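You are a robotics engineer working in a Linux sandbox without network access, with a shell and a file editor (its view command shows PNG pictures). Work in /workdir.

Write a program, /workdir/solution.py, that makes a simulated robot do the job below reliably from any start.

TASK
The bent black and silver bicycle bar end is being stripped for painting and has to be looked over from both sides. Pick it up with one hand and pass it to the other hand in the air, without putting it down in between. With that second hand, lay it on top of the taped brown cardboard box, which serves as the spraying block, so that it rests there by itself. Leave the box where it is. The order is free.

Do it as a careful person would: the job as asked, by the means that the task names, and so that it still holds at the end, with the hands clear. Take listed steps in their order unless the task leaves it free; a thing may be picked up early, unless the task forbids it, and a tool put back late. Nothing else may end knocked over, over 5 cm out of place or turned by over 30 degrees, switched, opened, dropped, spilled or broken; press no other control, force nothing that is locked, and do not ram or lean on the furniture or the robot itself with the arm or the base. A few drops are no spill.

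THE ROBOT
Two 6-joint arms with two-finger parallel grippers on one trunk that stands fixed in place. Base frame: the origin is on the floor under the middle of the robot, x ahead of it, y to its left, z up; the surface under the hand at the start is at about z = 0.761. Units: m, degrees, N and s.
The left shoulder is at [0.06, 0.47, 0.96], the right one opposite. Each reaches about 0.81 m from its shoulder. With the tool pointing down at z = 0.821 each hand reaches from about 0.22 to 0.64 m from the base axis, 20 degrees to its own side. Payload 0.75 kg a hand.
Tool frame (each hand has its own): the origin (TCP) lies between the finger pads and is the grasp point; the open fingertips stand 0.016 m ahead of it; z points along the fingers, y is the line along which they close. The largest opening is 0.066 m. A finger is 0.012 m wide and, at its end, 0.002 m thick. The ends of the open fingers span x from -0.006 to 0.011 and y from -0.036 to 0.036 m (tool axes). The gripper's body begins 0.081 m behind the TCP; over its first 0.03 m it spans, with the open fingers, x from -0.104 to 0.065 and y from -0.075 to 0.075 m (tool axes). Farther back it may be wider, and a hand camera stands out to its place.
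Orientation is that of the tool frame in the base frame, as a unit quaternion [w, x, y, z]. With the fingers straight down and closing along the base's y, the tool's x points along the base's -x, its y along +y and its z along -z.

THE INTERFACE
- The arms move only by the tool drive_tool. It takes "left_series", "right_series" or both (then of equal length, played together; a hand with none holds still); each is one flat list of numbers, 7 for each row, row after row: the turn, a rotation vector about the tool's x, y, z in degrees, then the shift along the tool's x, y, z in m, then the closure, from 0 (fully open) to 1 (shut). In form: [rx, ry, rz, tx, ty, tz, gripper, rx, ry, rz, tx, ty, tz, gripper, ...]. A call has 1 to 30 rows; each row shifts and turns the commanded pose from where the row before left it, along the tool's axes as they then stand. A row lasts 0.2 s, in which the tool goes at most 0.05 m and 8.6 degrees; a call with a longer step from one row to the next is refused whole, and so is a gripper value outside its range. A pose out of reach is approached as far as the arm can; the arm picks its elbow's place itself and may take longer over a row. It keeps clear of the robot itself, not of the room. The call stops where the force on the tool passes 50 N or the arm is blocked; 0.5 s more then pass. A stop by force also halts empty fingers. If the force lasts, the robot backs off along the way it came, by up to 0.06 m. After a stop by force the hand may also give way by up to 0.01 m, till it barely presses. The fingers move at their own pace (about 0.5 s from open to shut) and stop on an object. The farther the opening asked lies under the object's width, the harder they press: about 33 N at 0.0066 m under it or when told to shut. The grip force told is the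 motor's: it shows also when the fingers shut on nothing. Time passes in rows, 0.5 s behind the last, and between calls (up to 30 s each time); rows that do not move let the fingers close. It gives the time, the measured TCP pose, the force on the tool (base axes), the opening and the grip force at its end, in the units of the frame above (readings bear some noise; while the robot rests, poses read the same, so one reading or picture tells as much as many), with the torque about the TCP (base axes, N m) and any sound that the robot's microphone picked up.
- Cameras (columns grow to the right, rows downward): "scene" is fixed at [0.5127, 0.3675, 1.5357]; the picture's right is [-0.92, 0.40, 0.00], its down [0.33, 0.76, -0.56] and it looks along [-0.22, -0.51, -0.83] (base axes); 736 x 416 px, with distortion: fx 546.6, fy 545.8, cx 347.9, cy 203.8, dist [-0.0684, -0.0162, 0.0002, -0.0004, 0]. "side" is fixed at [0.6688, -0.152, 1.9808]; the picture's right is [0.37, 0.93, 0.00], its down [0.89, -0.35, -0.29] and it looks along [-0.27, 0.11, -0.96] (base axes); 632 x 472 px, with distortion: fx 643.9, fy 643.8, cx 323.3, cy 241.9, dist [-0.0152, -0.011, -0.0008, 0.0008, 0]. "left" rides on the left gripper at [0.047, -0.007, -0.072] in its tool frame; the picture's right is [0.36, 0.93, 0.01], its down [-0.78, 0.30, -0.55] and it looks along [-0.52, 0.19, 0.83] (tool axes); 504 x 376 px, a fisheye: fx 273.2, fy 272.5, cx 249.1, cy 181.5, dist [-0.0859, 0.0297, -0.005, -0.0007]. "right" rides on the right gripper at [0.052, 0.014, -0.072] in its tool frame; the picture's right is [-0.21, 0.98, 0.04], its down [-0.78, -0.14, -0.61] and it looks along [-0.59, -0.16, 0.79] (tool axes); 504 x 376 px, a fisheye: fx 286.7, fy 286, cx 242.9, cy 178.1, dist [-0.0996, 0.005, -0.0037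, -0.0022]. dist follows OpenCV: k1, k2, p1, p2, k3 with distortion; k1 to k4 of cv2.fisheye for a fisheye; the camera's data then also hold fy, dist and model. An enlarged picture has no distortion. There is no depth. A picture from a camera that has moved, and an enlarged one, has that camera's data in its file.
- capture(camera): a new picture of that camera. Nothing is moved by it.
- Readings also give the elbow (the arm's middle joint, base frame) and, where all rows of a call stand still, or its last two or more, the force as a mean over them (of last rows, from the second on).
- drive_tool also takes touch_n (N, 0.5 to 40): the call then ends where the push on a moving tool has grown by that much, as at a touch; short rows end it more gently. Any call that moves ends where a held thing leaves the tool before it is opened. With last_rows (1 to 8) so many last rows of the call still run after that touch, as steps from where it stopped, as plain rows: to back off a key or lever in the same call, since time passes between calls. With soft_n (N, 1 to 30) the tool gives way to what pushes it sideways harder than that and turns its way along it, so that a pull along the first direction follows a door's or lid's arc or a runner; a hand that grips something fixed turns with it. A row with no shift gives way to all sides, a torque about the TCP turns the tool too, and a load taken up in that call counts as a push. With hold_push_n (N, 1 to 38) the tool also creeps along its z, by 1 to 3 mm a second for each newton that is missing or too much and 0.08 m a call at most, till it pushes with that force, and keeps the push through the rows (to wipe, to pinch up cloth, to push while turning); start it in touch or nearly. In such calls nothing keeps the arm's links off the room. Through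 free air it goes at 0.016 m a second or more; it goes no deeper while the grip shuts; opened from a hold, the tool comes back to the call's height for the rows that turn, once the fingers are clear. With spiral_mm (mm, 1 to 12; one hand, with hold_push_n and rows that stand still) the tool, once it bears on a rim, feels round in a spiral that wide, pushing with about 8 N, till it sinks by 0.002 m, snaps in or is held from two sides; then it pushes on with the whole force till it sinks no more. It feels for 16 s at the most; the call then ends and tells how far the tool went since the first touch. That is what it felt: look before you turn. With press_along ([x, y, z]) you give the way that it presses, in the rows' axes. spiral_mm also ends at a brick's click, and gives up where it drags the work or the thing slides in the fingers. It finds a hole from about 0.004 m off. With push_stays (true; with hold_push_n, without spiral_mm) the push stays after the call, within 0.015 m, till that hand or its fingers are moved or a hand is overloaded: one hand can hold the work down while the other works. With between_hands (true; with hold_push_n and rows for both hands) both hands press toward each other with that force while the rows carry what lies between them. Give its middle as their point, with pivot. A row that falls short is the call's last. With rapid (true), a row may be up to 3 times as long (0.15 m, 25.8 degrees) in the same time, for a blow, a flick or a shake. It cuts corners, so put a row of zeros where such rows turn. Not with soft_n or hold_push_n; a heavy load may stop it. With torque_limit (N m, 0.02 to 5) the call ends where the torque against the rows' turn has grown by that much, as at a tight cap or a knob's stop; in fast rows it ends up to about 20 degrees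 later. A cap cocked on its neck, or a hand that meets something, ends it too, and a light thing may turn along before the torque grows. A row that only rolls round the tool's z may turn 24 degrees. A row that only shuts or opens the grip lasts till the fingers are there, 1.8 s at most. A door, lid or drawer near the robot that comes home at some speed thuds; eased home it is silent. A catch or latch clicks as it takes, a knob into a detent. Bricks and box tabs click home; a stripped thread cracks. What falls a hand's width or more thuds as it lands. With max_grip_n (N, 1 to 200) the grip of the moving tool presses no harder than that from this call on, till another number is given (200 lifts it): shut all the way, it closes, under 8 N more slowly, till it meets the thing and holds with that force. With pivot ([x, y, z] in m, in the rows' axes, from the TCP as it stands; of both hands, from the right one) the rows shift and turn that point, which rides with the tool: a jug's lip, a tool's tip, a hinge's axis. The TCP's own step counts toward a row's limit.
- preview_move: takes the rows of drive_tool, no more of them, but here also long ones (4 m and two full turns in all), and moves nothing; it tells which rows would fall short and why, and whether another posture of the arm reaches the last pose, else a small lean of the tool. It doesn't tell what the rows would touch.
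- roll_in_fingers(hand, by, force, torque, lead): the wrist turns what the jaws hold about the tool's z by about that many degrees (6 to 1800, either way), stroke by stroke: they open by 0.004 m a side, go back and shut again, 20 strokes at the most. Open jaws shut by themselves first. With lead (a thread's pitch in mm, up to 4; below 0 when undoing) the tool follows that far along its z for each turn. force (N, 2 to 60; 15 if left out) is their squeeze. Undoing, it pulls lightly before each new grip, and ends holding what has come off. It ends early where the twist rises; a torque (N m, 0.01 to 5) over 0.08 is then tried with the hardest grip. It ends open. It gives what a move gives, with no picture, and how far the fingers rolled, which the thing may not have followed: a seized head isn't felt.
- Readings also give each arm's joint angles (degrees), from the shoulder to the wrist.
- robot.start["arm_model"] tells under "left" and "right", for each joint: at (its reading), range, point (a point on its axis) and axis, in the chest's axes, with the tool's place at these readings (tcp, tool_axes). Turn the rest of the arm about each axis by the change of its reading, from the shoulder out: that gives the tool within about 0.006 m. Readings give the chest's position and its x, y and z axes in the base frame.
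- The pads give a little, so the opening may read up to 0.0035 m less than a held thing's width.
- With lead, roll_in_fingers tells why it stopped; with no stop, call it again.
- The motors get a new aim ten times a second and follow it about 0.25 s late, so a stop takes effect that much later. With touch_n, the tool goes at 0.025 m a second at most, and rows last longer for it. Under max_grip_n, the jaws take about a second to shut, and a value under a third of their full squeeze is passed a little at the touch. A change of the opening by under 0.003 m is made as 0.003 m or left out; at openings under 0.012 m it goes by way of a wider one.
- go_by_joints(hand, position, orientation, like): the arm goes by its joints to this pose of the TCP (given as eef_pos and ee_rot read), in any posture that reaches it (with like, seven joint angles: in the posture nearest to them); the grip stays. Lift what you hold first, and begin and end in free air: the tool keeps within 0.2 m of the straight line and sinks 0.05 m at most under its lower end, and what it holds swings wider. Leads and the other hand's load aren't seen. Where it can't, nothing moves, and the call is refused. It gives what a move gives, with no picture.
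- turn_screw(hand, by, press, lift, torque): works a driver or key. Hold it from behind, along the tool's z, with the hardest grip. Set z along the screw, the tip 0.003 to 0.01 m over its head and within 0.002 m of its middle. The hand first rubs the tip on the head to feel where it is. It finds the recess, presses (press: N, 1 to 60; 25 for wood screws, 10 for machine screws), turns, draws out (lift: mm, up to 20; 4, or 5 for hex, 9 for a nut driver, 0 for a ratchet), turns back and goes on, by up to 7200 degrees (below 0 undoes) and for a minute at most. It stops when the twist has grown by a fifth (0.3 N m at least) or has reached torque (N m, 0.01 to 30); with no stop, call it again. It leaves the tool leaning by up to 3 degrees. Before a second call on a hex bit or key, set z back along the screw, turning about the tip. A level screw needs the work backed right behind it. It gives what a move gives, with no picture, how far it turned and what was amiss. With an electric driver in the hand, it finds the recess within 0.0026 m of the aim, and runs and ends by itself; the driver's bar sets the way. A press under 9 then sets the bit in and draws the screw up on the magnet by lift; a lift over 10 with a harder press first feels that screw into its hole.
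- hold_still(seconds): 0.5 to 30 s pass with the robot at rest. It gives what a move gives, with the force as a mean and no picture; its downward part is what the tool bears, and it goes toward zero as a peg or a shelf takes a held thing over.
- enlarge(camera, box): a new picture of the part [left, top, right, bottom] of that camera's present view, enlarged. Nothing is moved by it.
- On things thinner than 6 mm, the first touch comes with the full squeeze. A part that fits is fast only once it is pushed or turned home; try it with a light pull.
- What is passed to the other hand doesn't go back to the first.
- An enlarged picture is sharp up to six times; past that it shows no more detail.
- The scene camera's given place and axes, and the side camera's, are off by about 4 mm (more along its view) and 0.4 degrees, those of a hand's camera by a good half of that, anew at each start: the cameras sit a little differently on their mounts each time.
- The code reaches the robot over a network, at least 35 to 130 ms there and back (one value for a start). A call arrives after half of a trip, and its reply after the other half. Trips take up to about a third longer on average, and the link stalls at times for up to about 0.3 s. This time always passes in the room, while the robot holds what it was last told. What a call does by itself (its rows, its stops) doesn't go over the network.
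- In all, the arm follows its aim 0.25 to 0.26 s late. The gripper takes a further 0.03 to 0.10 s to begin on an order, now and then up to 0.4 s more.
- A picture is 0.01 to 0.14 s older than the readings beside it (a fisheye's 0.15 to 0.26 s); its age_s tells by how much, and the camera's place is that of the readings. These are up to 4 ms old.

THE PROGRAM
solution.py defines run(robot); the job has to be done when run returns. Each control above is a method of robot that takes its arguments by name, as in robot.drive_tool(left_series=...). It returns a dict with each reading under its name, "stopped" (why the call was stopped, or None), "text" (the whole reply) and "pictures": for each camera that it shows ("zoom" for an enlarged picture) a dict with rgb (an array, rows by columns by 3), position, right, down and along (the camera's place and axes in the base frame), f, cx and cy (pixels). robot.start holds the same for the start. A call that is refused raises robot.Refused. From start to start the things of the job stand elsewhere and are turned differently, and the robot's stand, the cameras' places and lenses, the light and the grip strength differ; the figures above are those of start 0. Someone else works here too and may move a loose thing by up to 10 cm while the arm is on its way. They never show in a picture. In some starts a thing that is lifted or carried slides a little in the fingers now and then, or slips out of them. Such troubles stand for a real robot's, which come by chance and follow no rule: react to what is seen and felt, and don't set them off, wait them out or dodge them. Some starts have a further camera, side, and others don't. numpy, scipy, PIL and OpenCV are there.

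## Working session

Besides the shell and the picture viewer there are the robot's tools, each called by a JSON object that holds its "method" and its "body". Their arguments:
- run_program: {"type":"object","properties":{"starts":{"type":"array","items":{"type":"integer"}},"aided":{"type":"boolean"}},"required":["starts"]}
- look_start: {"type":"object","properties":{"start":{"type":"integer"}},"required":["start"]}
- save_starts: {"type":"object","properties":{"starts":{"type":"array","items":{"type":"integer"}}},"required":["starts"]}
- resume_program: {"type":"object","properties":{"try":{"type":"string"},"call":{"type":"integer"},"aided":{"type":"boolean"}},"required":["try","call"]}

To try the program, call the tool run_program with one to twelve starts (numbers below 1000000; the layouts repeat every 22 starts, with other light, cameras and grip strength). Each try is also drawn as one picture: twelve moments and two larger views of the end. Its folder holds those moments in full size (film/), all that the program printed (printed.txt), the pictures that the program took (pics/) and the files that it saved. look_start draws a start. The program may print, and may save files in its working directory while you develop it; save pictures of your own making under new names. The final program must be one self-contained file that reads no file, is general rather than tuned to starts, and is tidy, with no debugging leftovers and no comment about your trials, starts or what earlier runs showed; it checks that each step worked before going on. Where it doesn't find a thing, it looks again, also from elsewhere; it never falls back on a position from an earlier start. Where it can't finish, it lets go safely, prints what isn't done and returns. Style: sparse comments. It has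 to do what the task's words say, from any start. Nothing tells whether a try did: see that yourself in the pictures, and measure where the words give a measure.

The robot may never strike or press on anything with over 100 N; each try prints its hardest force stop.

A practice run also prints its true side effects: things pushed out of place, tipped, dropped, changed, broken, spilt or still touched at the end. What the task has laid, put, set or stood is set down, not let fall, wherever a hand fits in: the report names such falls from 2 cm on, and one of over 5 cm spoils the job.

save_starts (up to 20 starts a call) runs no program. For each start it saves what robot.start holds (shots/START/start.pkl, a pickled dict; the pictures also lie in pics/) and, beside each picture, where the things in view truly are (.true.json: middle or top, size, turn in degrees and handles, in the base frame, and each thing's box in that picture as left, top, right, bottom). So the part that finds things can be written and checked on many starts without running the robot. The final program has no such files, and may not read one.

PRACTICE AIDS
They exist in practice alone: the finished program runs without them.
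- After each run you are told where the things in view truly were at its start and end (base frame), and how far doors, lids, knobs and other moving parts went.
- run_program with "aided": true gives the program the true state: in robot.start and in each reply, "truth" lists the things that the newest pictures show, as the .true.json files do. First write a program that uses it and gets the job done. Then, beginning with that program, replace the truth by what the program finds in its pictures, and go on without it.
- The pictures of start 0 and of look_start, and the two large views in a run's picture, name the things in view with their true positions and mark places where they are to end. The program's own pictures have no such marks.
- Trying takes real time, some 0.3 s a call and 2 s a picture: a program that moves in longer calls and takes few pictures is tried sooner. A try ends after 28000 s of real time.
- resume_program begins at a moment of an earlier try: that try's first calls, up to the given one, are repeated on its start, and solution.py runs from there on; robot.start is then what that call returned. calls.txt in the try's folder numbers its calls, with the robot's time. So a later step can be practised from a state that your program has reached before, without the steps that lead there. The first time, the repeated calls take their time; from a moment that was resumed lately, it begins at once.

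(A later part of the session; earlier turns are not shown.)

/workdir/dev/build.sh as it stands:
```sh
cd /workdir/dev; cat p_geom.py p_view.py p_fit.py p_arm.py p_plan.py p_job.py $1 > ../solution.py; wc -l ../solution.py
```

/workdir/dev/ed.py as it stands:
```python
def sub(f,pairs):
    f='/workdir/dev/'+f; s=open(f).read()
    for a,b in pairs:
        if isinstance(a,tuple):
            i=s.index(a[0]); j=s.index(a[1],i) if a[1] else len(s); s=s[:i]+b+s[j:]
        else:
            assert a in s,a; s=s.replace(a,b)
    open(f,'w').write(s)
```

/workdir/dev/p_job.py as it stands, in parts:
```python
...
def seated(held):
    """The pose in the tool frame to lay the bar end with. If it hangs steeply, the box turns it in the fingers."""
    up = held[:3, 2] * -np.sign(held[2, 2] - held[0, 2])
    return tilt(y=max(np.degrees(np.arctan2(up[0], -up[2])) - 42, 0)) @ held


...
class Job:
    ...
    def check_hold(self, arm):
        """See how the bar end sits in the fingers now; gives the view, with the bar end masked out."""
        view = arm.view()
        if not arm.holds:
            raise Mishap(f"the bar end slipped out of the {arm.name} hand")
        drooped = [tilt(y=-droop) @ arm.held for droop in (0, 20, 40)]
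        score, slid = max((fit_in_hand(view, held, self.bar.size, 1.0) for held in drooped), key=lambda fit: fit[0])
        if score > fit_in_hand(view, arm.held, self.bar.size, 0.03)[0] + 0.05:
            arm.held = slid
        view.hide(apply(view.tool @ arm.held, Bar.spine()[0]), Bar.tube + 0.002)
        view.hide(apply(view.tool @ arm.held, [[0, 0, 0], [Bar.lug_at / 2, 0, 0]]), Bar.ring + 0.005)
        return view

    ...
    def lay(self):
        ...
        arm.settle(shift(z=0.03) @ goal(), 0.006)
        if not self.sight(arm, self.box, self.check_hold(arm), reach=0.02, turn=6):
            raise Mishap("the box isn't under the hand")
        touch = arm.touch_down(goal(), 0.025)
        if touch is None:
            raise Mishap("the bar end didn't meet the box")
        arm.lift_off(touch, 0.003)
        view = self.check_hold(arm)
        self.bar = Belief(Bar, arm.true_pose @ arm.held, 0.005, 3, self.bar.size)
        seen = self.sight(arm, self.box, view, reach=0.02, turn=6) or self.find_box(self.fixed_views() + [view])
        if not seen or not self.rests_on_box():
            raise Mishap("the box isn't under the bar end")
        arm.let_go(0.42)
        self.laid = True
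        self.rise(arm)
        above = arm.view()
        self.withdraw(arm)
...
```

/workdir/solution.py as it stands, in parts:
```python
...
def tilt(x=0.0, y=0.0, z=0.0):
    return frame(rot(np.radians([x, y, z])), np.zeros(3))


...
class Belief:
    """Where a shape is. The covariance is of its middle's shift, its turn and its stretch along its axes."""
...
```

{"method": "run_program", "body": {"starts": [10200,310,433,546,657,768,879,975,1088,1199], "aided": true}}

```text
start 10200: the program ran to its end; ended at 109 s after 75 calls; force stops 0; side effects: none; picture: runs/022_start10200/film.png
truly, at the start (base frame, m): left bar end middle [0.37, -0.001, 0.778], turned 104.0 degrees; sanding disc carton middle [0.436, -0.39, 0.8], turned 2.0 degrees; pinch bolt middle [0.419, -0.082, 0.785], turned 104.0 degrees; extractor switch middle [0.589, -0.575, 1.053], turned to -0.0 degrees (shut 0.0, open 50.0); filter door middle [0.612, -0.458, 0.965], turned to 0.0 degrees (shut 0.0, open 110.0); hand brush middle [0.394, -0.543, 0.803], turned -3.0 degrees; hex key middle [0.498, 0.236, 0.766], turned -126.0 degrees; dust drawer middle [0.65, -0.468, 0.836], slid to 0.0 (shut 0.0, open 0.09); polishing mop middle [0.612, 0.117, 0.787], turned -44.0 degrees; alloy bar middle [0.306, -0.765, 0.768], turned -122.0 degrees; steel tube middle [0.777, -0.404, 1.211], turned -93.0 degrees; steel plate middle [0.4, -0.788, 0.766], turned -100.0 degrees; dark red tube middle [0.782, -0.377, 1.211], turned -93.0 degrees; drill plug middle [0.651, -0.769, 0.879], turned -93.0 degrees; thin alloy rod middle [0.789, -0.36, 1.21], turned -93.0 degrees
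truly, at the end (base frame, m): left bar end middle [0.432, -0.382, 0.851], turned 21.0 degrees; sanding disc carton middle [0.434, -0.391, 0.8], turned 1.0 degrees; pinch bolt middle [0.359, -0.441, 0.857], turned 21.0 degrees; hand brush middle [0.394, -0.543, 0.803], turned -3.0 degrees; filter door middle [0.612, -0.458, 0.965], turned to 0.0 degrees (shut 0.0, open 110.0); hex key middle [0.498, 0.236, 0.766], turned -126.0 degrees; dust drawer middle [0.65, -0.468, 0.836], slid to 0.0 (shut 0.0, open 0.09); bar of polishing compound middle [0.528, 0.363, 0.776], turned -77.0 degrees; sanding block middle [0.586, 0.481, 0.779], turned -57.0 degrees; polishing mop middle [0.612, 0.117, 0.787], turned -44.0 degrees; alloy bar middle [0.306, -0.765, 0.768], turned -122.0 degrees; steel plate middle [0.4, -0.788, 0.766], turned -100.0 degrees; steel tube middle [0.777, -0.404, 1.211], turned -93.0 degrees; dark red tube middle [0.782, -0.377, 1.211], turned -93.0 degrees; thin alloy rod middle [0.789, -0.36, 1.21], turned -93.0 degrees
truly, parts that move: extractor switch turns from 0 (shut) to 50 (open) degrees: -0 at the start, -0 to -0 on the way, -0 at the end; filter door turns from 0 (shut) to 110 (open) degrees: 0 at the start, 0 to 0 on the way, 0 at the end; dust drawer slides from 0 (shut) to 90 (open) mm: 0 at the start, 0 to 0 on the way, 0 at the end; table crank turns from 0 (shut) to 8000 (open) degrees: -0 at the start, -0 to -0 on the way, -0 at the end
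Done:

start 310: the program ran to its end; ended at 182 s after 140 calls; force stops 0; side effects: none; picture: runs/022_start310/film.png
truly, at the start (base frame, m): left bar end middle [0.464, 0.149, 0.775], turned -47.0 degrees; sanding disc carton middle [0.317, -0.055, 0.795], turned 95.0 degrees; filter door middle [0.559, -0.209, 0.963], turned to 0.0 degrees (shut 0.0, open 110.0); pinch bolt middle [0.382, 0.196, 0.782], turned -47.0 degrees; hand brush middle [0.345, -0.303, 0.8], turned -1.0 degrees; extractor switch middle [0.541, -0.327, 1.05], turned to -0.0 degrees (shut 0.0, open 50.0); filter cartridge middle [0.619, -0.218, 0.943], turned -91.0 degrees; polishing mop middle [0.512, 0.312, 0.784], turned -150.0 degrees; dust drawer middle [0.598, -0.218, 0.833], slid to 0.0 (shut 0.0, open 0.09); hex key middle [0.499, 0.413, 0.764], turned -33.0 degrees; aluminium angle middle [0.661, -0.202, 1.262], turned -95.0 degrees; table vice screw middle [0.789, 0.21, 0.953], turned to 0.0 degrees (shut -634.0, open 2336.0); steel tube middle [0.722, -0.148, 1.209], turned -91.0 degrees; dark red tube middle [0.726, -0.122, 1.208], turned -91.0 degrees; thin alloy rod middle [0.732, -0.105, 1.207], turned -91.0 degrees
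truly, at the end (base frame, m): left bar end middle [0.33, -0.064, 0.843], turned -138.0 degrees; sanding disc carton middle [0.316, -0.056, 0.795], turned 94.0 degrees; hand brush middle [0.345, -0.303, 0.8], turned -1.0 degrees; extractor switch middle [0.541, -0.327, 1.05], turned to -0.0 degrees (shut 0.0, open 50.0); filter door middle [0.559, -0.209, 0.963], turned to 0.0 degrees (shut 0.0, open 110.0); polishing mop middle [0.512, 0.312, 0.784], turned -150.0 degrees; filter cartridge middle [0.619, -0.218, 0.943], turned -91.0 degrees; hex key middle [0.499, 0.413, 0.764], turned -33.0 degrees; steel plate middle [0.375, -0.511, 0.764], turned -133.0 degrees; pinch bolt middle [0.379, 0.017, 0.85], turned -138.0 degrees; dust drawer middle [0.598, -0.218, 0.833], slid to 0.0 (shut 0.0, open 0.09); alloy bar middle [0.272, -0.528, 0.765], turned -73.0 degrees; bar of polishing compound middle [0.445, 0.608, 0.774], turned -133.0 degrees; aluminium angle middle [0.661, -0.202, 1.262], turned -95.0 degrees; lab beaker middle [0.262, -0.69, 0.809], turned -106.0 degrees
truly, parts that move: filter door turns from 0 (shut) to 110 (open) degrees: 0 at the start, 0 to 0 on the way, 0 at the end; extractor switch turns from 0 (shut) to 50 (open) degrees: -0 at the start, -0 to -0 on the way, -0 at the end; dust drawer slides from 0 (shut) to 90 (open) mm: 0 at the start, 0 to 0 on the way, 0 at the end; table vice screw turns from -634 (shut) to 2336 (open) degrees: 0 at the start, 0 to 0 on the way, 0 at the end; table crank turns from 0 (shut) to 8000 (open) degrees: -0 at the start, -0 to -0 on the way, -0 at the end; drill table slides from 0 (shut) to 200 (open) mm: -0 at the start, -0 to -0 on the way, -0 at the end
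Setback: the box isn't under the bar end
Setback: the box isn't under the bar end
Done:

start 433: the program ran to its end; ended at 139 s after 73 calls; force stops 0; side effects: none; picture: runs/022_start433/film.png
truly, at the start (base frame, m): left bar end middle [0.413, 0.105, 0.782], turned 120.0 degrees; sanding disc carton middle [0.463, -0.206, 0.804], turned 172.0 degrees; pinch bolt middle [0.483, 0.042, 0.789], turned 120.0 degrees; hex key middle [0.568, 0.167, 0.77], turned -126.0 degrees; polishing mop middle [0.595, 0.033, 0.791], turned -54.0 degrees; bar of polishing compound middle [0.519, 0.332, 0.78], turned -69.0 degrees; filter door middle [0.573, -0.33, 0.97], turned to 0.0 degrees (shut 0.0, open 110.0); hand brush middle [0.359, -0.426, 0.807], turned -1.0 degrees; filter cartridge middle [0.632, -0.339, 0.95], turned -91.0 degrees
truly, at the end (base frame, m): left bar end middle [0.458, -0.198, 0.853], turned 2.0 degrees; sanding disc carton middle [0.461, -0.208, 0.804], turned 172.0 degrees; pinch bolt middle [0.37, -0.23, 0.86], turned 2.0 degrees; hand brush middle [0.359, -0.426, 0.807], turned -1.0 degrees; filter door middle [0.573, -0.33, 0.97], turned to 0.0 degrees (shut 0.0, open 110.0); bar of polishing compound middle [0.519, 0.332, 0.78], turned -69.0 degrees; filter cartridge middle [0.632, -0.339, 0.95], turned -91.0 degrees; dust drawer middle [0.612, -0.338, 0.84], slid to 0.0 (shut 0.0, open 0.09); sanding block middle [0.563, 0.422, 0.783], turned -34.0 degrees; hex key middle [0.568, 0.167, 0.77], turned -126.0 degrees; masking tape middle [0.495, 0.574, 0.781], turned -82.0 degrees; alloy bar middle [0.287, -0.656, 0.772], turned -79.0 degrees; polishing mop middle [0.595, 0.033, 0.791], turned -54.0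 degrees
truly, parts that move: filter door turns from 0 (shut) to 110 (open) degrees: 0 at the start, 0 to 0 on the way, 0 at the end; dust drawer slides from 0 (shut) to 90 (open) mm: 0 at the start, 0 to 0 on the way, 0 at the end; table vice screw turns from -634 (shut) to 2336 (open) degrees: 0 at the start, 0 to 0 on the way, 0 at the end; table crank turns from 0 (shut) to 8000 (open) degrees: -0 at the start, -0 to -0 on the way, -0 at the end
Done:

start 546: the program ran to its end; ended at 159 s after 105 calls; force stops 0; side effects: none; picture: runs/022_start546/film.png
truly, at the start (base frame, m): left bar end middle [0.484, 0.139, 0.784], turned 102.0 degrees; sanding disc carton middle [0.581, -0.195, 0.806], turned -44.0 degrees; pinch bolt middle [0.53, 0.057, 0.791], turned 102.0 degrees; hand brush middle [0.5, -0.428, 0.809], turned 5.0 degrees; filter door middle [0.704, -0.312, 0.971], turned to 0.0 degrees (shut 0.0, open 110.0)
truly, at the end (base frame, m): left bar end middle [0.577, -0.205, 0.857], turned 155.0 degrees; sanding disc carton middle [0.581, -0.195, 0.806], turned -44.0 degrees; hand brush middle [0.5, -0.428, 0.809], turned 5.0 degrees; hex key middle [0.561, 0.321, 0.772], turned -123.0 degrees; bar of polishing compound middle [0.569, 0.443, 0.782], turned -123.0 degrees; pinch bolt middle [0.671, -0.217, 0.863], turned 155.0 degrees; filter door middle [0.704, -0.312, 0.971], turned to 0.0 degrees (shut 0.0, open 110.0); polishing mop middle [0.609, 0.19, 0.793], turned -60.0 degrees; extractor switch middle [0.698, -0.432, 1.059], turned to -0.0 degrees (shut 0.0, open 50.0); filter cartridge middle [0.764, -0.315, 0.952], turned -85.0 degrees; dust drawer middle [0.743, -0.317, 0.842], slid to 0.0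 (shut 0.0, open 0.09)
truly, parts that move: filter door turns from 0 (shut) to 110 (open) degrees: 0 at the start, 0 to 0 on the way, 0 at the end; extractor switch turns from 0 (shut) to 50 (open) degrees: -0 at the start, -0 to -0 on the way, -0 at the end; table vice screw turns from -634 (shut) to 2336 (open) degrees: 0 at the start, 0 to 0 on the way, 0 at the end; table crank turns from 0 (shut) to 8000 (open) degrees: -0 at the start, -0 to -0 on the way, -0 at the end; drill table slides from 0 (shut) to 200 (open) mm: -0 at the start, -0 to -0 on the way, -0 at the end; dust drawer slides from 0 (shut) to 90 (open) mm: 0 at the start, 0 to 0 on the way, 0 at the end
Setback: the left hand stopped: stopped in row 8 (left hand): the held thing left the tool
Done:

start 657: the program ran to its end; ended at 106 s after 71 calls; force stops 0; side effects: none; picture: runs/022_start657/film.png
truly, at the start (base frame, m): left bar end middle [0.357, 0.08, 0.769], turned 98.0 degrees; sanding disc carton middle [0.54, -0.356, 0.789], turned -130.0 degrees; pinch bolt middle [0.398, -0.005, 0.776], turned 98.0 degrees; filter door middle [0.62, -0.522, 0.957], turned to 0.0 degrees (shut 0.0, open 110.0); hand brush middle [0.401, -0.607, 0.794], turned -4.0 degrees; hex key middle [0.529, 0.178, 0.757], turned -27.0 degrees; dust drawer middle [0.658, -0.532, 0.827], slid to 0.0 (shut 0.0, open 0.09); extractor switch middle [0.596, -0.639, 1.044], turned to -0.0 degrees (shut 0.0, open 50.0); polishing mop middle [0.616, 0.043, 0.778], turned -63.0 degrees
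truly, at the end (base frame, m): left bar end middle [0.553, -0.371, 0.836], turned -142.0 degrees; sanding disc carton middle [0.538, -0.356, 0.789], turned -130.0 degrees; filter door middle [0.62, -0.522, 0.957], turned to 0.0 degrees (shut 0.0, open 110.0); pinch bolt middle [0.606, -0.293, 0.843], turned -142.0 degrees; dust drawer middle [0.658, -0.532, 0.827], slid to 0.0 (shut 0.0, open 0.09); extractor switch middle [0.596, -0.639, 1.044], turned to -0.0 degrees (shut 0.0, open 50.0); hand brush middle [0.401, -0.607, 0.794], turned -4.0 degrees; bar of polishing compound middle [0.532, 0.294, 0.767], turned -114.0 degrees; hex key middle [0.529, 0.178, 0.757], turned -27.0 degrees; steel tube middle [0.785, -0.468, 1.202], turned -94.0 degrees; table crank middle [0.799, -0.306, 0.81], turned to -0.0 degrees (shut 0.0, open 8000.0); dark red tube middle [0.79, -0.442, 1.202], turned -94.0 degrees; thin alloy rod middle [0.797, -0.425, 1.201], turned -94.0 degrees; sanding block middle [0.607, 0.42, 0.77], turned 4.0 degrees; drill cord middle [0.817, -0.723, 0.987]; drill plug middle [0.658, -0.834, 0.87], turned -94.0 degrees
truly, parts that move: filter door turns from 0 (shut) to 110 (open) degrees: 0 at the start, 0 to 0 on the way, 0 at the end; dust drawer slides from 0 (shut) to 90 (open) mm: 0 at the start, 0 to 0 on the way, 0 at the end; extractor switch turns from 0 (shut) to 50 (open) degrees: -0 at the start, -0 to -0 on the way, -0 at the end; table crank turns from 0 (shut) to 8000 (open) degrees: -0 at the start, -0 to -0 on the way, -0 at the end
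Done:

start 768: the program ran to its end; ended at 117 s after 77 calls; force stops 0; side effects: none; picture: runs/022_start768/film.png
truly, at the start (base frame, m): left bar end middle [0.388, 0.152, 0.774], turned 124.0 degrees; sanding disc carton middle [0.392, -0.158, 0.795], turned 130.0 degrees; polishing mop middle [0.615, 0.145, 0.782], turned -39.0 degrees; hex key middle [0.594, 0.27, 0.762], turned -31.0 degrees; bar of polishing compound middle [0.547, 0.41, 0.772], turned -134.0 degrees
truly, at the end (base frame, m): left bar end middle [0.404, -0.149, 0.845], turned -91.0 degrees; sanding disc carton middle [0.392, -0.158, 0.795], turned 130.0 degrees; pinch bolt middle [0.376, -0.058, 0.852], turned -91.0 degrees; hand brush middle [0.403, -0.491, 0.798], turned -4.0 degrees; filter door middle [0.622, -0.408, 0.961], turned to 0.0 degrees (shut 0.0, open 110.0); bar of polishing compound middle [0.547, 0.41, 0.772], turned -134.0 degrees; hex key middle [0.594, 0.27, 0.762], turned -31.0 degrees; extractor switch middle [0.598, -0.525, 1.049], turned to -0.0 degrees (shut 0.0, open 50.0); dust drawer middle [0.66, -0.418, 0.831], slid to 0.0 (shut 0.0, open 0.09); polishing mop middle [0.615, 0.145, 0.782], turned -39.0 degrees; sanding block middle [0.619, 0.53, 0.774], turned -35.0 degrees
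truly, parts that move: filter door turns from 0 (shut) to 110 (open) degrees: 0 at the start, 0 to 0 on the way, 0 at the end; extractor switch turns from 0 (shut) to 50 (open) degrees: -0 at the start, -0 to -0 on the way, -0 at the end; dust drawer slides from 0 (shut) to 90 (open) mm: 0 at the start, 0 to 0 on the way, 0 at the end; table vice screw turns from -634 (shut) to 2336 (open) degrees: 0 at the start, 0 to 0 on the way, 0 at the end; table crank turns from 0 (shut) to 8000 (open) degrees: -0 at the start, -0 to -0 on the way, -0 at the end
Done:

start 879: the program ran to its end; ended at 119 s after 76 calls; force stops 0; side effects: none; picture: runs/022_start879/film.png
truly, at the start (base frame, m): left bar end middle [0.348, 0.085, 0.778], turned 131.0 degrees; sanding disc carton middle [0.417, -0.156, 0.797], turned -129.0 degrees; pinch bolt middle [0.429, 0.036, 0.784], turned 131.0 degrees; polishing mop middle [0.557, 0.176, 0.786], turned -74.0 degrees; hex key middle [0.515, 0.281, 0.766], turned -46.0 degrees; hand brush middle [0.462, -0.435, 0.802], turned 6.0 degrees; filter door middle [0.663, -0.315, 0.965], turned to 0.0 degrees (shut 0.0, open 110.0); filter cartridge middle [0.723, -0.316, 0.945], turned -84.0 degrees
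truly, at the end (base frame, m): left bar end middle [0.425, -0.158, 0.846], turned -119.0 degrees; sanding disc carton middle [0.417, -0.157, 0.797], turned -129.0 degrees; hand brush middle [0.462, -0.435, 0.802], turned 6.0 degrees; pinch bolt middle [0.444, -0.065, 0.852], turned -119.0 degrees; hex key middle [0.515, 0.281, 0.766], turned -46.0 degrees; bar of polishing compound middle [0.511, 0.456, 0.776], turned -120.0 degrees; filter door middle [0.663, -0.315, 0.965], turned to 0.0 degrees (shut 0.0, open 110.0); polishing mop middle [0.557, 0.176, 0.786], turned -74.0 degrees; filter cartridge middle [0.723, -0.316, 0.945], turned -84.0 degrees; dust drawer middle [0.703, -0.318, 0.835], slid to 0.0 (shut 0.0, open 0.09); steel plate middle [0.506, -0.608, 0.766], turned -100.0 degrees; sanding block middle [0.565, 0.585, 0.778], turned 26.0 degrees
truly, parts that move: filter door turns from 0 (shut) to 110 (open) degrees: 0 at the start, 0 to 0 on the way, 0 at the end; dust drawer slides from 0 (shut) to 90 (open) mm: 0 at the start, 0 to 0 on the way, 0 at the end; extractor switch turns from 0 (shut) to 50 (open) degrees: -0 at the start, -0 to -0 on the way, -0 at the end; table crank turns from 0 (shut) to 8000 (open) degrees: -0 at the start, -0 to -0 on the way, -0 at the end
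Done:

start 975: the program ran to its end; ended at 128 s after 82 calls; force stops 0; side effects: none; picture: runs/022_start975/film.png
truly, at the start (base frame, m): left bar end middle [0.498, 0.031, 0.782], turned 126.0 degrees; sanding disc carton middle [0.491, -0.382, 0.8], turned -165.0 degrees; filter door middle [0.668, -0.476, 0.969], turned to 0.0 degrees (shut 0.0, open 110.0); pinch bolt middle [0.574, -0.025, 0.788], turned 126.0 degrees; hand brush middle [0.455, -0.574, 0.806], turned 0.0 degrees; filter cartridge middle [0.727, -0.483, 0.949], turned -90.0 degrees; extractor switch middle [0.652, -0.594, 1.056], turned to -0.0 degrees (shut 0.0, open 50.0); dust drawer middle [0.706, -0.483, 0.839], slid to 0.0 (shut 0.0, open 0.09); hex key middle [0.667, 0.104, 0.77], turned -109.0 degrees; polishing mop middle [0.663, -0.042, 0.79], turned -74.0 degrees; bar of polishing compound middle [0.593, 0.258, 0.78], turned -30.0 degrees; table crank middle [0.833, -0.248, 0.822], turned to -0.0 degrees (shut 0.0, open 8000.0); aluminium angle middle [0.769, -0.466, 1.268], turned -94.0 degrees; dark red tube middle [0.833, -0.384, 1.214], turned -90.0 degrees; steel tube middle [0.829, -0.411, 1.215], turned -90.0 degrees; thin alloy rod middle [0.838, -0.367, 1.213], turned -90.0 degrees
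truly, at the end (base frame, m): left bar end middle [0.486, -0.375, 0.847], turned 34.0 degrees; sanding disc carton middle [0.491, -0.382, 0.8], turned -165.0 degrees; pinch bolt middle [0.427, -0.449, 0.853], turned 34.0 degrees; filter door middle [0.668, -0.476, 0.969], turned to 0.0 degrees (shut 0.0, open 110.0); hand brush middle [0.455, -0.574, 0.806], turned 0.0 degrees; extractor switch middle [0.652, -0.594, 1.056], turned to -0.0 degrees (shut 0.0, open 50.0); filter cartridge middle [0.727, -0.483, 0.949], turned -90.0 degrees; dust drawer middle [0.706, -0.483, 0.839], slid to 0.0 (shut 0.0, open 0.09); bar of polishing compound middle [0.593, 0.258, 0.78], turned -30.0 degrees; sanding block middle [0.661, 0.368, 0.782], turned -43.0 degrees; aluminium angle middle [0.769, -0.466, 1.268], turned -94.0 degrees; steel tube middle [0.829, -0.411, 1.215], turned -90.0 degrees; dark red tube middle [0.833, -0.384, 1.214], turned -90.0 degrees; thin alloy rod middle [0.838, -0.367, 1.213], turned -90.0 degrees; table crank middle [0.833, -0.248, 0.822], turned to -0.0 degrees (shut 0.0, open 8000.0); hex key middle [0.667, 0.104, 0.77], turned -109.0 degrees
truly, parts that move: filter door turns from 0 (shut) to 110 (open) degrees: 0 at the start, 0 to 0 on the way, 0 at the end; extractor switch turns from 0 (shut) to 50 (open) degrees: -0 at the start, -0 to -0 on the way, -0 at the end; dust drawer slides from 0 (shut) to 90 (open) mm: 0 at the start, 0 to 0 on the way, 0 at the end; table crank turns from 0 (shut) to 8000 (open) degrees: -0 at the start, -0 to -0 on the way, -0 at the end; table vice screw turns from -634 (shut) to 2336 (open) degrees: 0 at the start, 0 to 0 on the way, 0 at the end
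Done:

start 1088: the program ran to its end; ended at 110 s after 74 calls; force stops 0; side effects: none; picture: runs/022_start1088/film.png
truly, at the start (base frame, m): left bar end middle [0.349, 0.083, 0.767], turned 173.0 degrees; sanding disc carton middle [0.375, -0.12, 0.785], turned 8.0 degrees; filter door middle [0.633, -0.355, 0.954], turned to 0.0 degrees (shut 0.0, open 110.0); hand brush middle [0.421, -0.453, 0.792], turned 0.0 degrees; extractor switch middle [0.618, -0.473, 1.042], turned to -0.0 degrees (shut 0.0, open 50.0); dust drawer middle [0.672, -0.362, 0.825], slid to 0.0 (shut 0.0, open 0.09); pinch bolt middle [0.442, 0.1, 0.773], turned 173.0 degrees; polishing mop middle [0.519, 0.175, 0.776], turned -145.0 degrees; table crank middle [0.799, -0.127, 0.807], turned to -0.0 degrees (shut 0.0, open 8000.0); dark red tube middle [0.798, -0.264, 1.2], turned -90.0 degrees; thin alloy rod middle [0.804, -0.246, 1.199], turned -90.0 degrees; hex key middle [0.484, 0.329, 0.755], turned -68.0 degrees
truly, at the end (base frame, m): left bar end middle [0.384, -0.126, 0.832], turned -154.0 degrees; sanding disc carton middle [0.373, -0.116, 0.785], turned 11.0 degrees; hand brush middle [0.421, -0.453, 0.792], turned 0.0 degrees; hex key middle [0.484, 0.329, 0.755], turned -68.0 degrees; bar of polishing compound middle [0.448, 0.448, 0.765], turned -46.0 degrees; pinch bolt middle [0.453, -0.061, 0.839], turned -154.0 degrees; filter door middle [0.633, -0.355, 0.954], turned to 0.0 degrees (shut 0.0, open 110.0); polishing mop middle [0.519, 0.175, 0.776], turned -145.0 degrees; extractor switch middle [0.618, -0.473, 1.042], turned to -0.0 degrees (shut 0.0, open 50.0); dust drawer middle [0.672, -0.362, 0.825], slid to 0.0 (shut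 0.0, open 0.09); sanding block middle [0.492, 0.58, 0.768], turned -25.0 degrees; steel plate middle [0.485, -0.628, 0.755], turned -70.0 degrees
truly, parts that move: filter door turns from 0 (shut) to 110 (open) degrees: 0 at the start, 0 to 0 on the way, 0 at the end; extractor switch turns from 0 (shut) to 50 (open) degrees: -0 at the start, -0 to -0 on the way, -0 at the end; dust drawer slides from 0 (shut) to 90 (open) mm: 0 at the start, 0 to 0 on the way, 0 at the end; table crank turns from 0 (shut) to 8000 (open) degrees: -0 at the start, -0 to -0 on the way, -0 at the end; table vice screw turns from -634 (shut) to 2336 (open) degrees: 0 at the start, 0 to 0 on the way, 0 at the end
Done:

start 1199: the program ran to its end; ended at 117 s after 73 calls; force stops 0; side effects: none; picture: runs/022_start1199/film.png
truly, at the start (base frame, m): left bar end middle [0.413, -0.075, 0.78], turned 153.0 degrees; sanding disc carton middle [0.513, -0.284, 0.802], turned -2.0 degrees; hand brush middle [0.423, -0.499, 0.804], turned -7.0 degrees; extractor switch middle [0.616, -0.542, 1.055], turned to -0.0 degrees (shut 0.0, open 50.0); filter door middle [0.646, -0.427, 0.967], turned to 0.0 degrees (shut 0.0, open 110.0); pinch bolt middle [0.506, -0.09, 0.786], turned 153.0 degrees; polishing mop middle [0.563, 0.076, 0.788], turned -51.0 degrees; dust drawer middle [0.683, -0.439, 0.837], slid to 0.0 (shut 0.0, open 0.09); hex key middle [0.576, 0.23, 0.768], turned -68.0 degrees; alloy bar middle [0.346, -0.719, 0.769], turned -136.0 degrees; steel plate middle [0.476, -0.764, 0.768], turned -56.0 degrees
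truly, at the end (base frame, m): left bar end middle [0.521, -0.272, 0.852], turned -43.0 degrees; sanding disc carton middle [0.513, -0.284, 0.802], turned -2.0 degrees; pinch bolt middle [0.436, -0.233, 0.858], turned -43.0 degrees; hand brush middle [0.423, -0.499, 0.804], turned -7.0 degrees; filter door middle [0.646, -0.427, 0.967], turned to 0.0 degrees (shut 0.0, open 110.0); hex key middle [0.576, 0.23, 0.768], turned -68.0 degrees; extractor switch middle [0.616, -0.542, 1.055], turned to -0.0 degrees (shut 0.0, open 50.0); polishing mop middle [0.563, 0.076, 0.788], turned -51.0 degrees; dust drawer middle [0.683, -0.439, 0.837], slid to 0.0 (shut 0.0, open 0.09)
truly, parts that move: extractor switch turns from 0 (shut) to 50 (open) degrees: -0 at the start, -0 to -0 on the way, -0 at the end; filter door turns from 0 (shut) to 110 (open) degrees: 0 at the start, 0 to 0 on the way, 0 at the end; dust drawer slides from 0 (shut) to 90 (open) mm: 0 at the start, 0 to 0 on the way, 0 at the end; table crank turns from 0 (shut) to 8000 (open) degrees: -0 at the start, -0 to -0 on the way, -0 at the end
Done:
```

```bash
cd /workdir/dev && python ev.py 022 | cut -c10-; grep -v settle ../runs/022_start310/out.txt | cut -c1-150 | awk '/== lay/{n++} n==1' | tail -n 14; grep search ../runs/022_start433/out.txt
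```

```text
10200 side feet [10. 27.  9.] com 44.0 boxmoved 2 F 31 took ('leg',0,0).021 ('ring',35,9).0208 touch [(T,8.),(T,4.)] fail 0 sb 0 []
1088 side feet [ 5. 36. 11.] com 46.0 boxmoved 4 F 24 took ('ring',5,0).0205 ('leg',30,-12).0203 touch [(T,7.),(T,13.)] fail 0 sb 0 []
1199 side feet [16. 15. 15.] com 49.0 boxmoved 0 F 30 took ('leg',0,0).0209 ('ring',35,0).0209 touch [(T,11.),(T,1.)] fail 0 sb 0 []
310 side feet [ 7. 20. 17.] com 51.0 boxmoved 1 F 19 took ('ring',5,0).0189 ('leg',35,-6).021 touch [(T,5.),(T,12.),(T,12.),(T,10.)] fail 0 sb 2 []
433 side feet [ 6. 33. 11.] com 42.0 boxmoved 3 F 20 took ('leg',0,0).0211 ('ring',35,0).0192 touch [(T,6.),(T,5.)] fail 0 sb 0 []
546 side feet [14. 31. 11.] com 46.0 boxmoved 0 F 38 took ('ring',0,0).0205 ('ring',5,0).0201 ('leg',30,-12).0208 touch [(T,8.),(T,8.),(T,8.)] fail 1 sb 1 []
657 side feet [10. 36. 10.] com 47.0 boxmoved 2 F 22 took ('ring',5,0).0196 ('leg',25,-18).0202 touch [(T,7.),(T,9.)] fail 0 sb 0 []
768 side feet [11. 17. 21.] com 46.0 boxmoved 0 F 27 took ('ring',5,0).0197 ('leg',30,-12).019 touch [(T,6.),(T,11.)] fail 0 sb 0 []
879 side feet [12. 37. 17.] com 41.0 boxmoved 1 F 24 took ('ring',5,0).02 ('leg',30,-12).0207 touch [(T,4.),(T,9.)] fail 0 sb 0 []
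975 side feet [14. 37. 15.] com 46.0 boxmoved 0 F 31 took ('leg',0,0).0211 ('ring',35,0).0211 touch [(T,-2.),(T,2.)] fail 0 sb 0 []
49  fit Box right ok 0.90 lk 1.0 sh 0.42 err 2 1 -0 | 0.2 -0.4 0.4   [ 0.316 -0.054  0.831] yaw -85 tilt 1 T [0.317, -0.055, 0.795] 95.0 0
53  hold right [0.0, 0.0, 0.0, 0.0] pitch 75 [ 0.332 -0.071  0.85 ] yaw -147 tilt 33 T [0.328, -0.062, 0.857] -141.0 14
53  fit Box right ok 0.89 lk 1.0 sh 0.33 err 3 2 -0 | 1.3 -0.3 0.2   [ 0.317 -0.054  0.831] yaw -85 tilt 1 T [0.317, -0.055, 0.795] 95.0 0
62 touch True off [-1.  0. 12.] right [ 0.286 -0.11   0.846] F [-0.8, -0.6, 0.1] gap 0.021 t 103.5
66   liftoff right [ 0.286 -0.111  0.848] F [-2.4, -4.1, -6.5] gap 0.021 t 106.5
68  hold right [0.0, 0.0, 0.0, 0.0] pitch 75 [ 0.331 -0.069  0.833] yaw -147 tilt 35 T [0.327, -0.057, 0.848] -138.0 5
68  fit Box right ok 0.92 lk 1.0 sh 0.30 err 3 2 -0 | 1.2 -0.2 0.1   [ 0.317 -0.054  0.831] yaw -85 tilt 1 T [0.317, -0.055, 0.795] 95.0 0
Setback: the box isn't under the bar end
69 == survey
75  hold right [0.84, 0.83, 0.0, 0.0] pitch 79 [ 0.335 -0.073  0.91 ] yaw -151 tilt 39 T [0.337, -0.07, 0.907] -151.0 39
75  fit Box scene ok 0.82 lk 1.0 sh 1.00 err -0 0 -1 | -0.1 -0.1 -0.0   [ 0.312 -0.054  0.831] yaw -85 tilt 1 T [0.317, -0.055, 0.795] 95.0 0
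75  fit Box side ok 0.71 lk 1.0 sh 1.00 err 0 0 0 | 0.1 -0.1 0.0   [ 0.314 -0.053  0.831] yaw -85 tilt 1 T [0.317, -0.055, 0.795] 95.0 0
75  fit Box left unseen
75  fit Box right ok 0.91 lk 1.0 sh 0.55 err 4 1 0 | 0.1 0.2 0.5   [ 0.315 -0.054  0.831] yaw -85 tilt 1 T [0.317, -0.055, 0.795] 95.0 0
0 search Box () ('[ 0.465 -0.208  0.841] yaw -7 tilt 0', [0.78, 0.67, 0.75]) T [0.463, -0.206, 0.804] 172.0 0
0 search Bar () ('[0.416 0.101 0.786] yaw 119 tilt 3', [0.57, 0.55, 0.39]) T [0.413, 0.105, 0.782] 120.0 4
0 search Bar (2.0,) None T [0.413, 0.105, 0.782] 120.0 4
0 search Bar () ('[0.41  0.098 0.782] yaw 121 tilt 4', [0.57, 0.56, 0.39]) T [0.413, 0.105, 0.782] 120.0 4
0 search Bar (15.0,) ('[0.411 0.097 0.783] yaw 121 tilt 4', [0.57, 0.56, 0.39]) T [0.413, 0.105, 0.782] 120.0 4
```

```bash
cd /workdir/dev && export OMP_NUM_THREADS=1 && python - <<'E'
from ed import sub
sub('p_job.py',[("tilt(y=-droop) @ arm.held for","tilt(y=-droop) @ seated(arm.held) for"),
("Belief(Bar, arm.true_pose @ arm.held, 0.005, 3,","Belief(Bar, arm.true_pose @ seated(arm.held), 0.005, 3,")])
E
sh build.sh; cd ..; python - <<'E'
import ast,re,collections
src=open('solution.py').read(); t=ast.parse(src)
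names=collections.Counter(re.findall(r'\w+',src))
for n in ast.walk(t):
    if isinstance(n,(ast.FunctionDef,ast.ClassDef)) and names[n.name]<2: print('unused def',n.name)
    if isinstance(n,ast.Name) and isinstance(n.ctx,ast.Store) and names[n.id]<2: print('unused name',n.id)
    if isinstance(n,ast.FunctionDef):
        st={m.id for m in ast.walk(n) if isinstance(m,ast.Name) and isinstance(m.ctx,ast.Store)}|{a.arg for a in n.args.args}
        ld={m.id for m in ast.walk(n) if isinstance(m,ast.Name) and isinstance(m.ctx,ast.Load)}
        if st-ld-{'_','self','cls'}: print(n.name,st-ld)
print(max(map(len,src.splitlines())), sum(len(l)>125 for l in src.splitlines()), len(src.splitlines()), len(re.findall(r'\n\n\n\n',src)))
E
grep -n "#" solution.py | grep -v -- "----"; sed -n 160,172p solution.py
```

```text
1261 ../solution.py
131 6 1261 0
77:# Sections of a finger: tool z, least and greatest tool x, least and greatest distance from the pad's plane.
513:        # Glints and shadows make false edges, so shake the best fit to see whether a better one lies near.
583:        self.range[4, 0] = np.radians(6)  # the wrist doesn't pass through its straight posture
591:        self.error = np.zeros(6)  # shift and turn from the hand's true pose to its reading
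592:        self.held = None  # the bar end's pose in the tool frame
769:# Boxes round a hand, in its tool frame: plate, wrist, bracket, camera, finger roots.
837:        self.face = self.proper_face = None  # the side that was up when it was last picked, and at first
        plan = Plan(self, np.r_[WORK_AREA[0], BENCH_Z], (0.15, 0.5), 0.006)
        colours = plan.log[plan.free] if plan.free.sum() > 100 else self.log.reshape(-1, 3)
        colours = colours[colours[:, 2] >= np.percentile(colours[:, 2], 65)]
        return np.median(colours, axis=0)


# ------------------------------------------------------------------- shapes

Guess = namedtuple("Guess", "pose reach turn")


def dot(a, b):
    return np.sum(a * b, axis=-1, keepdims=True)
```

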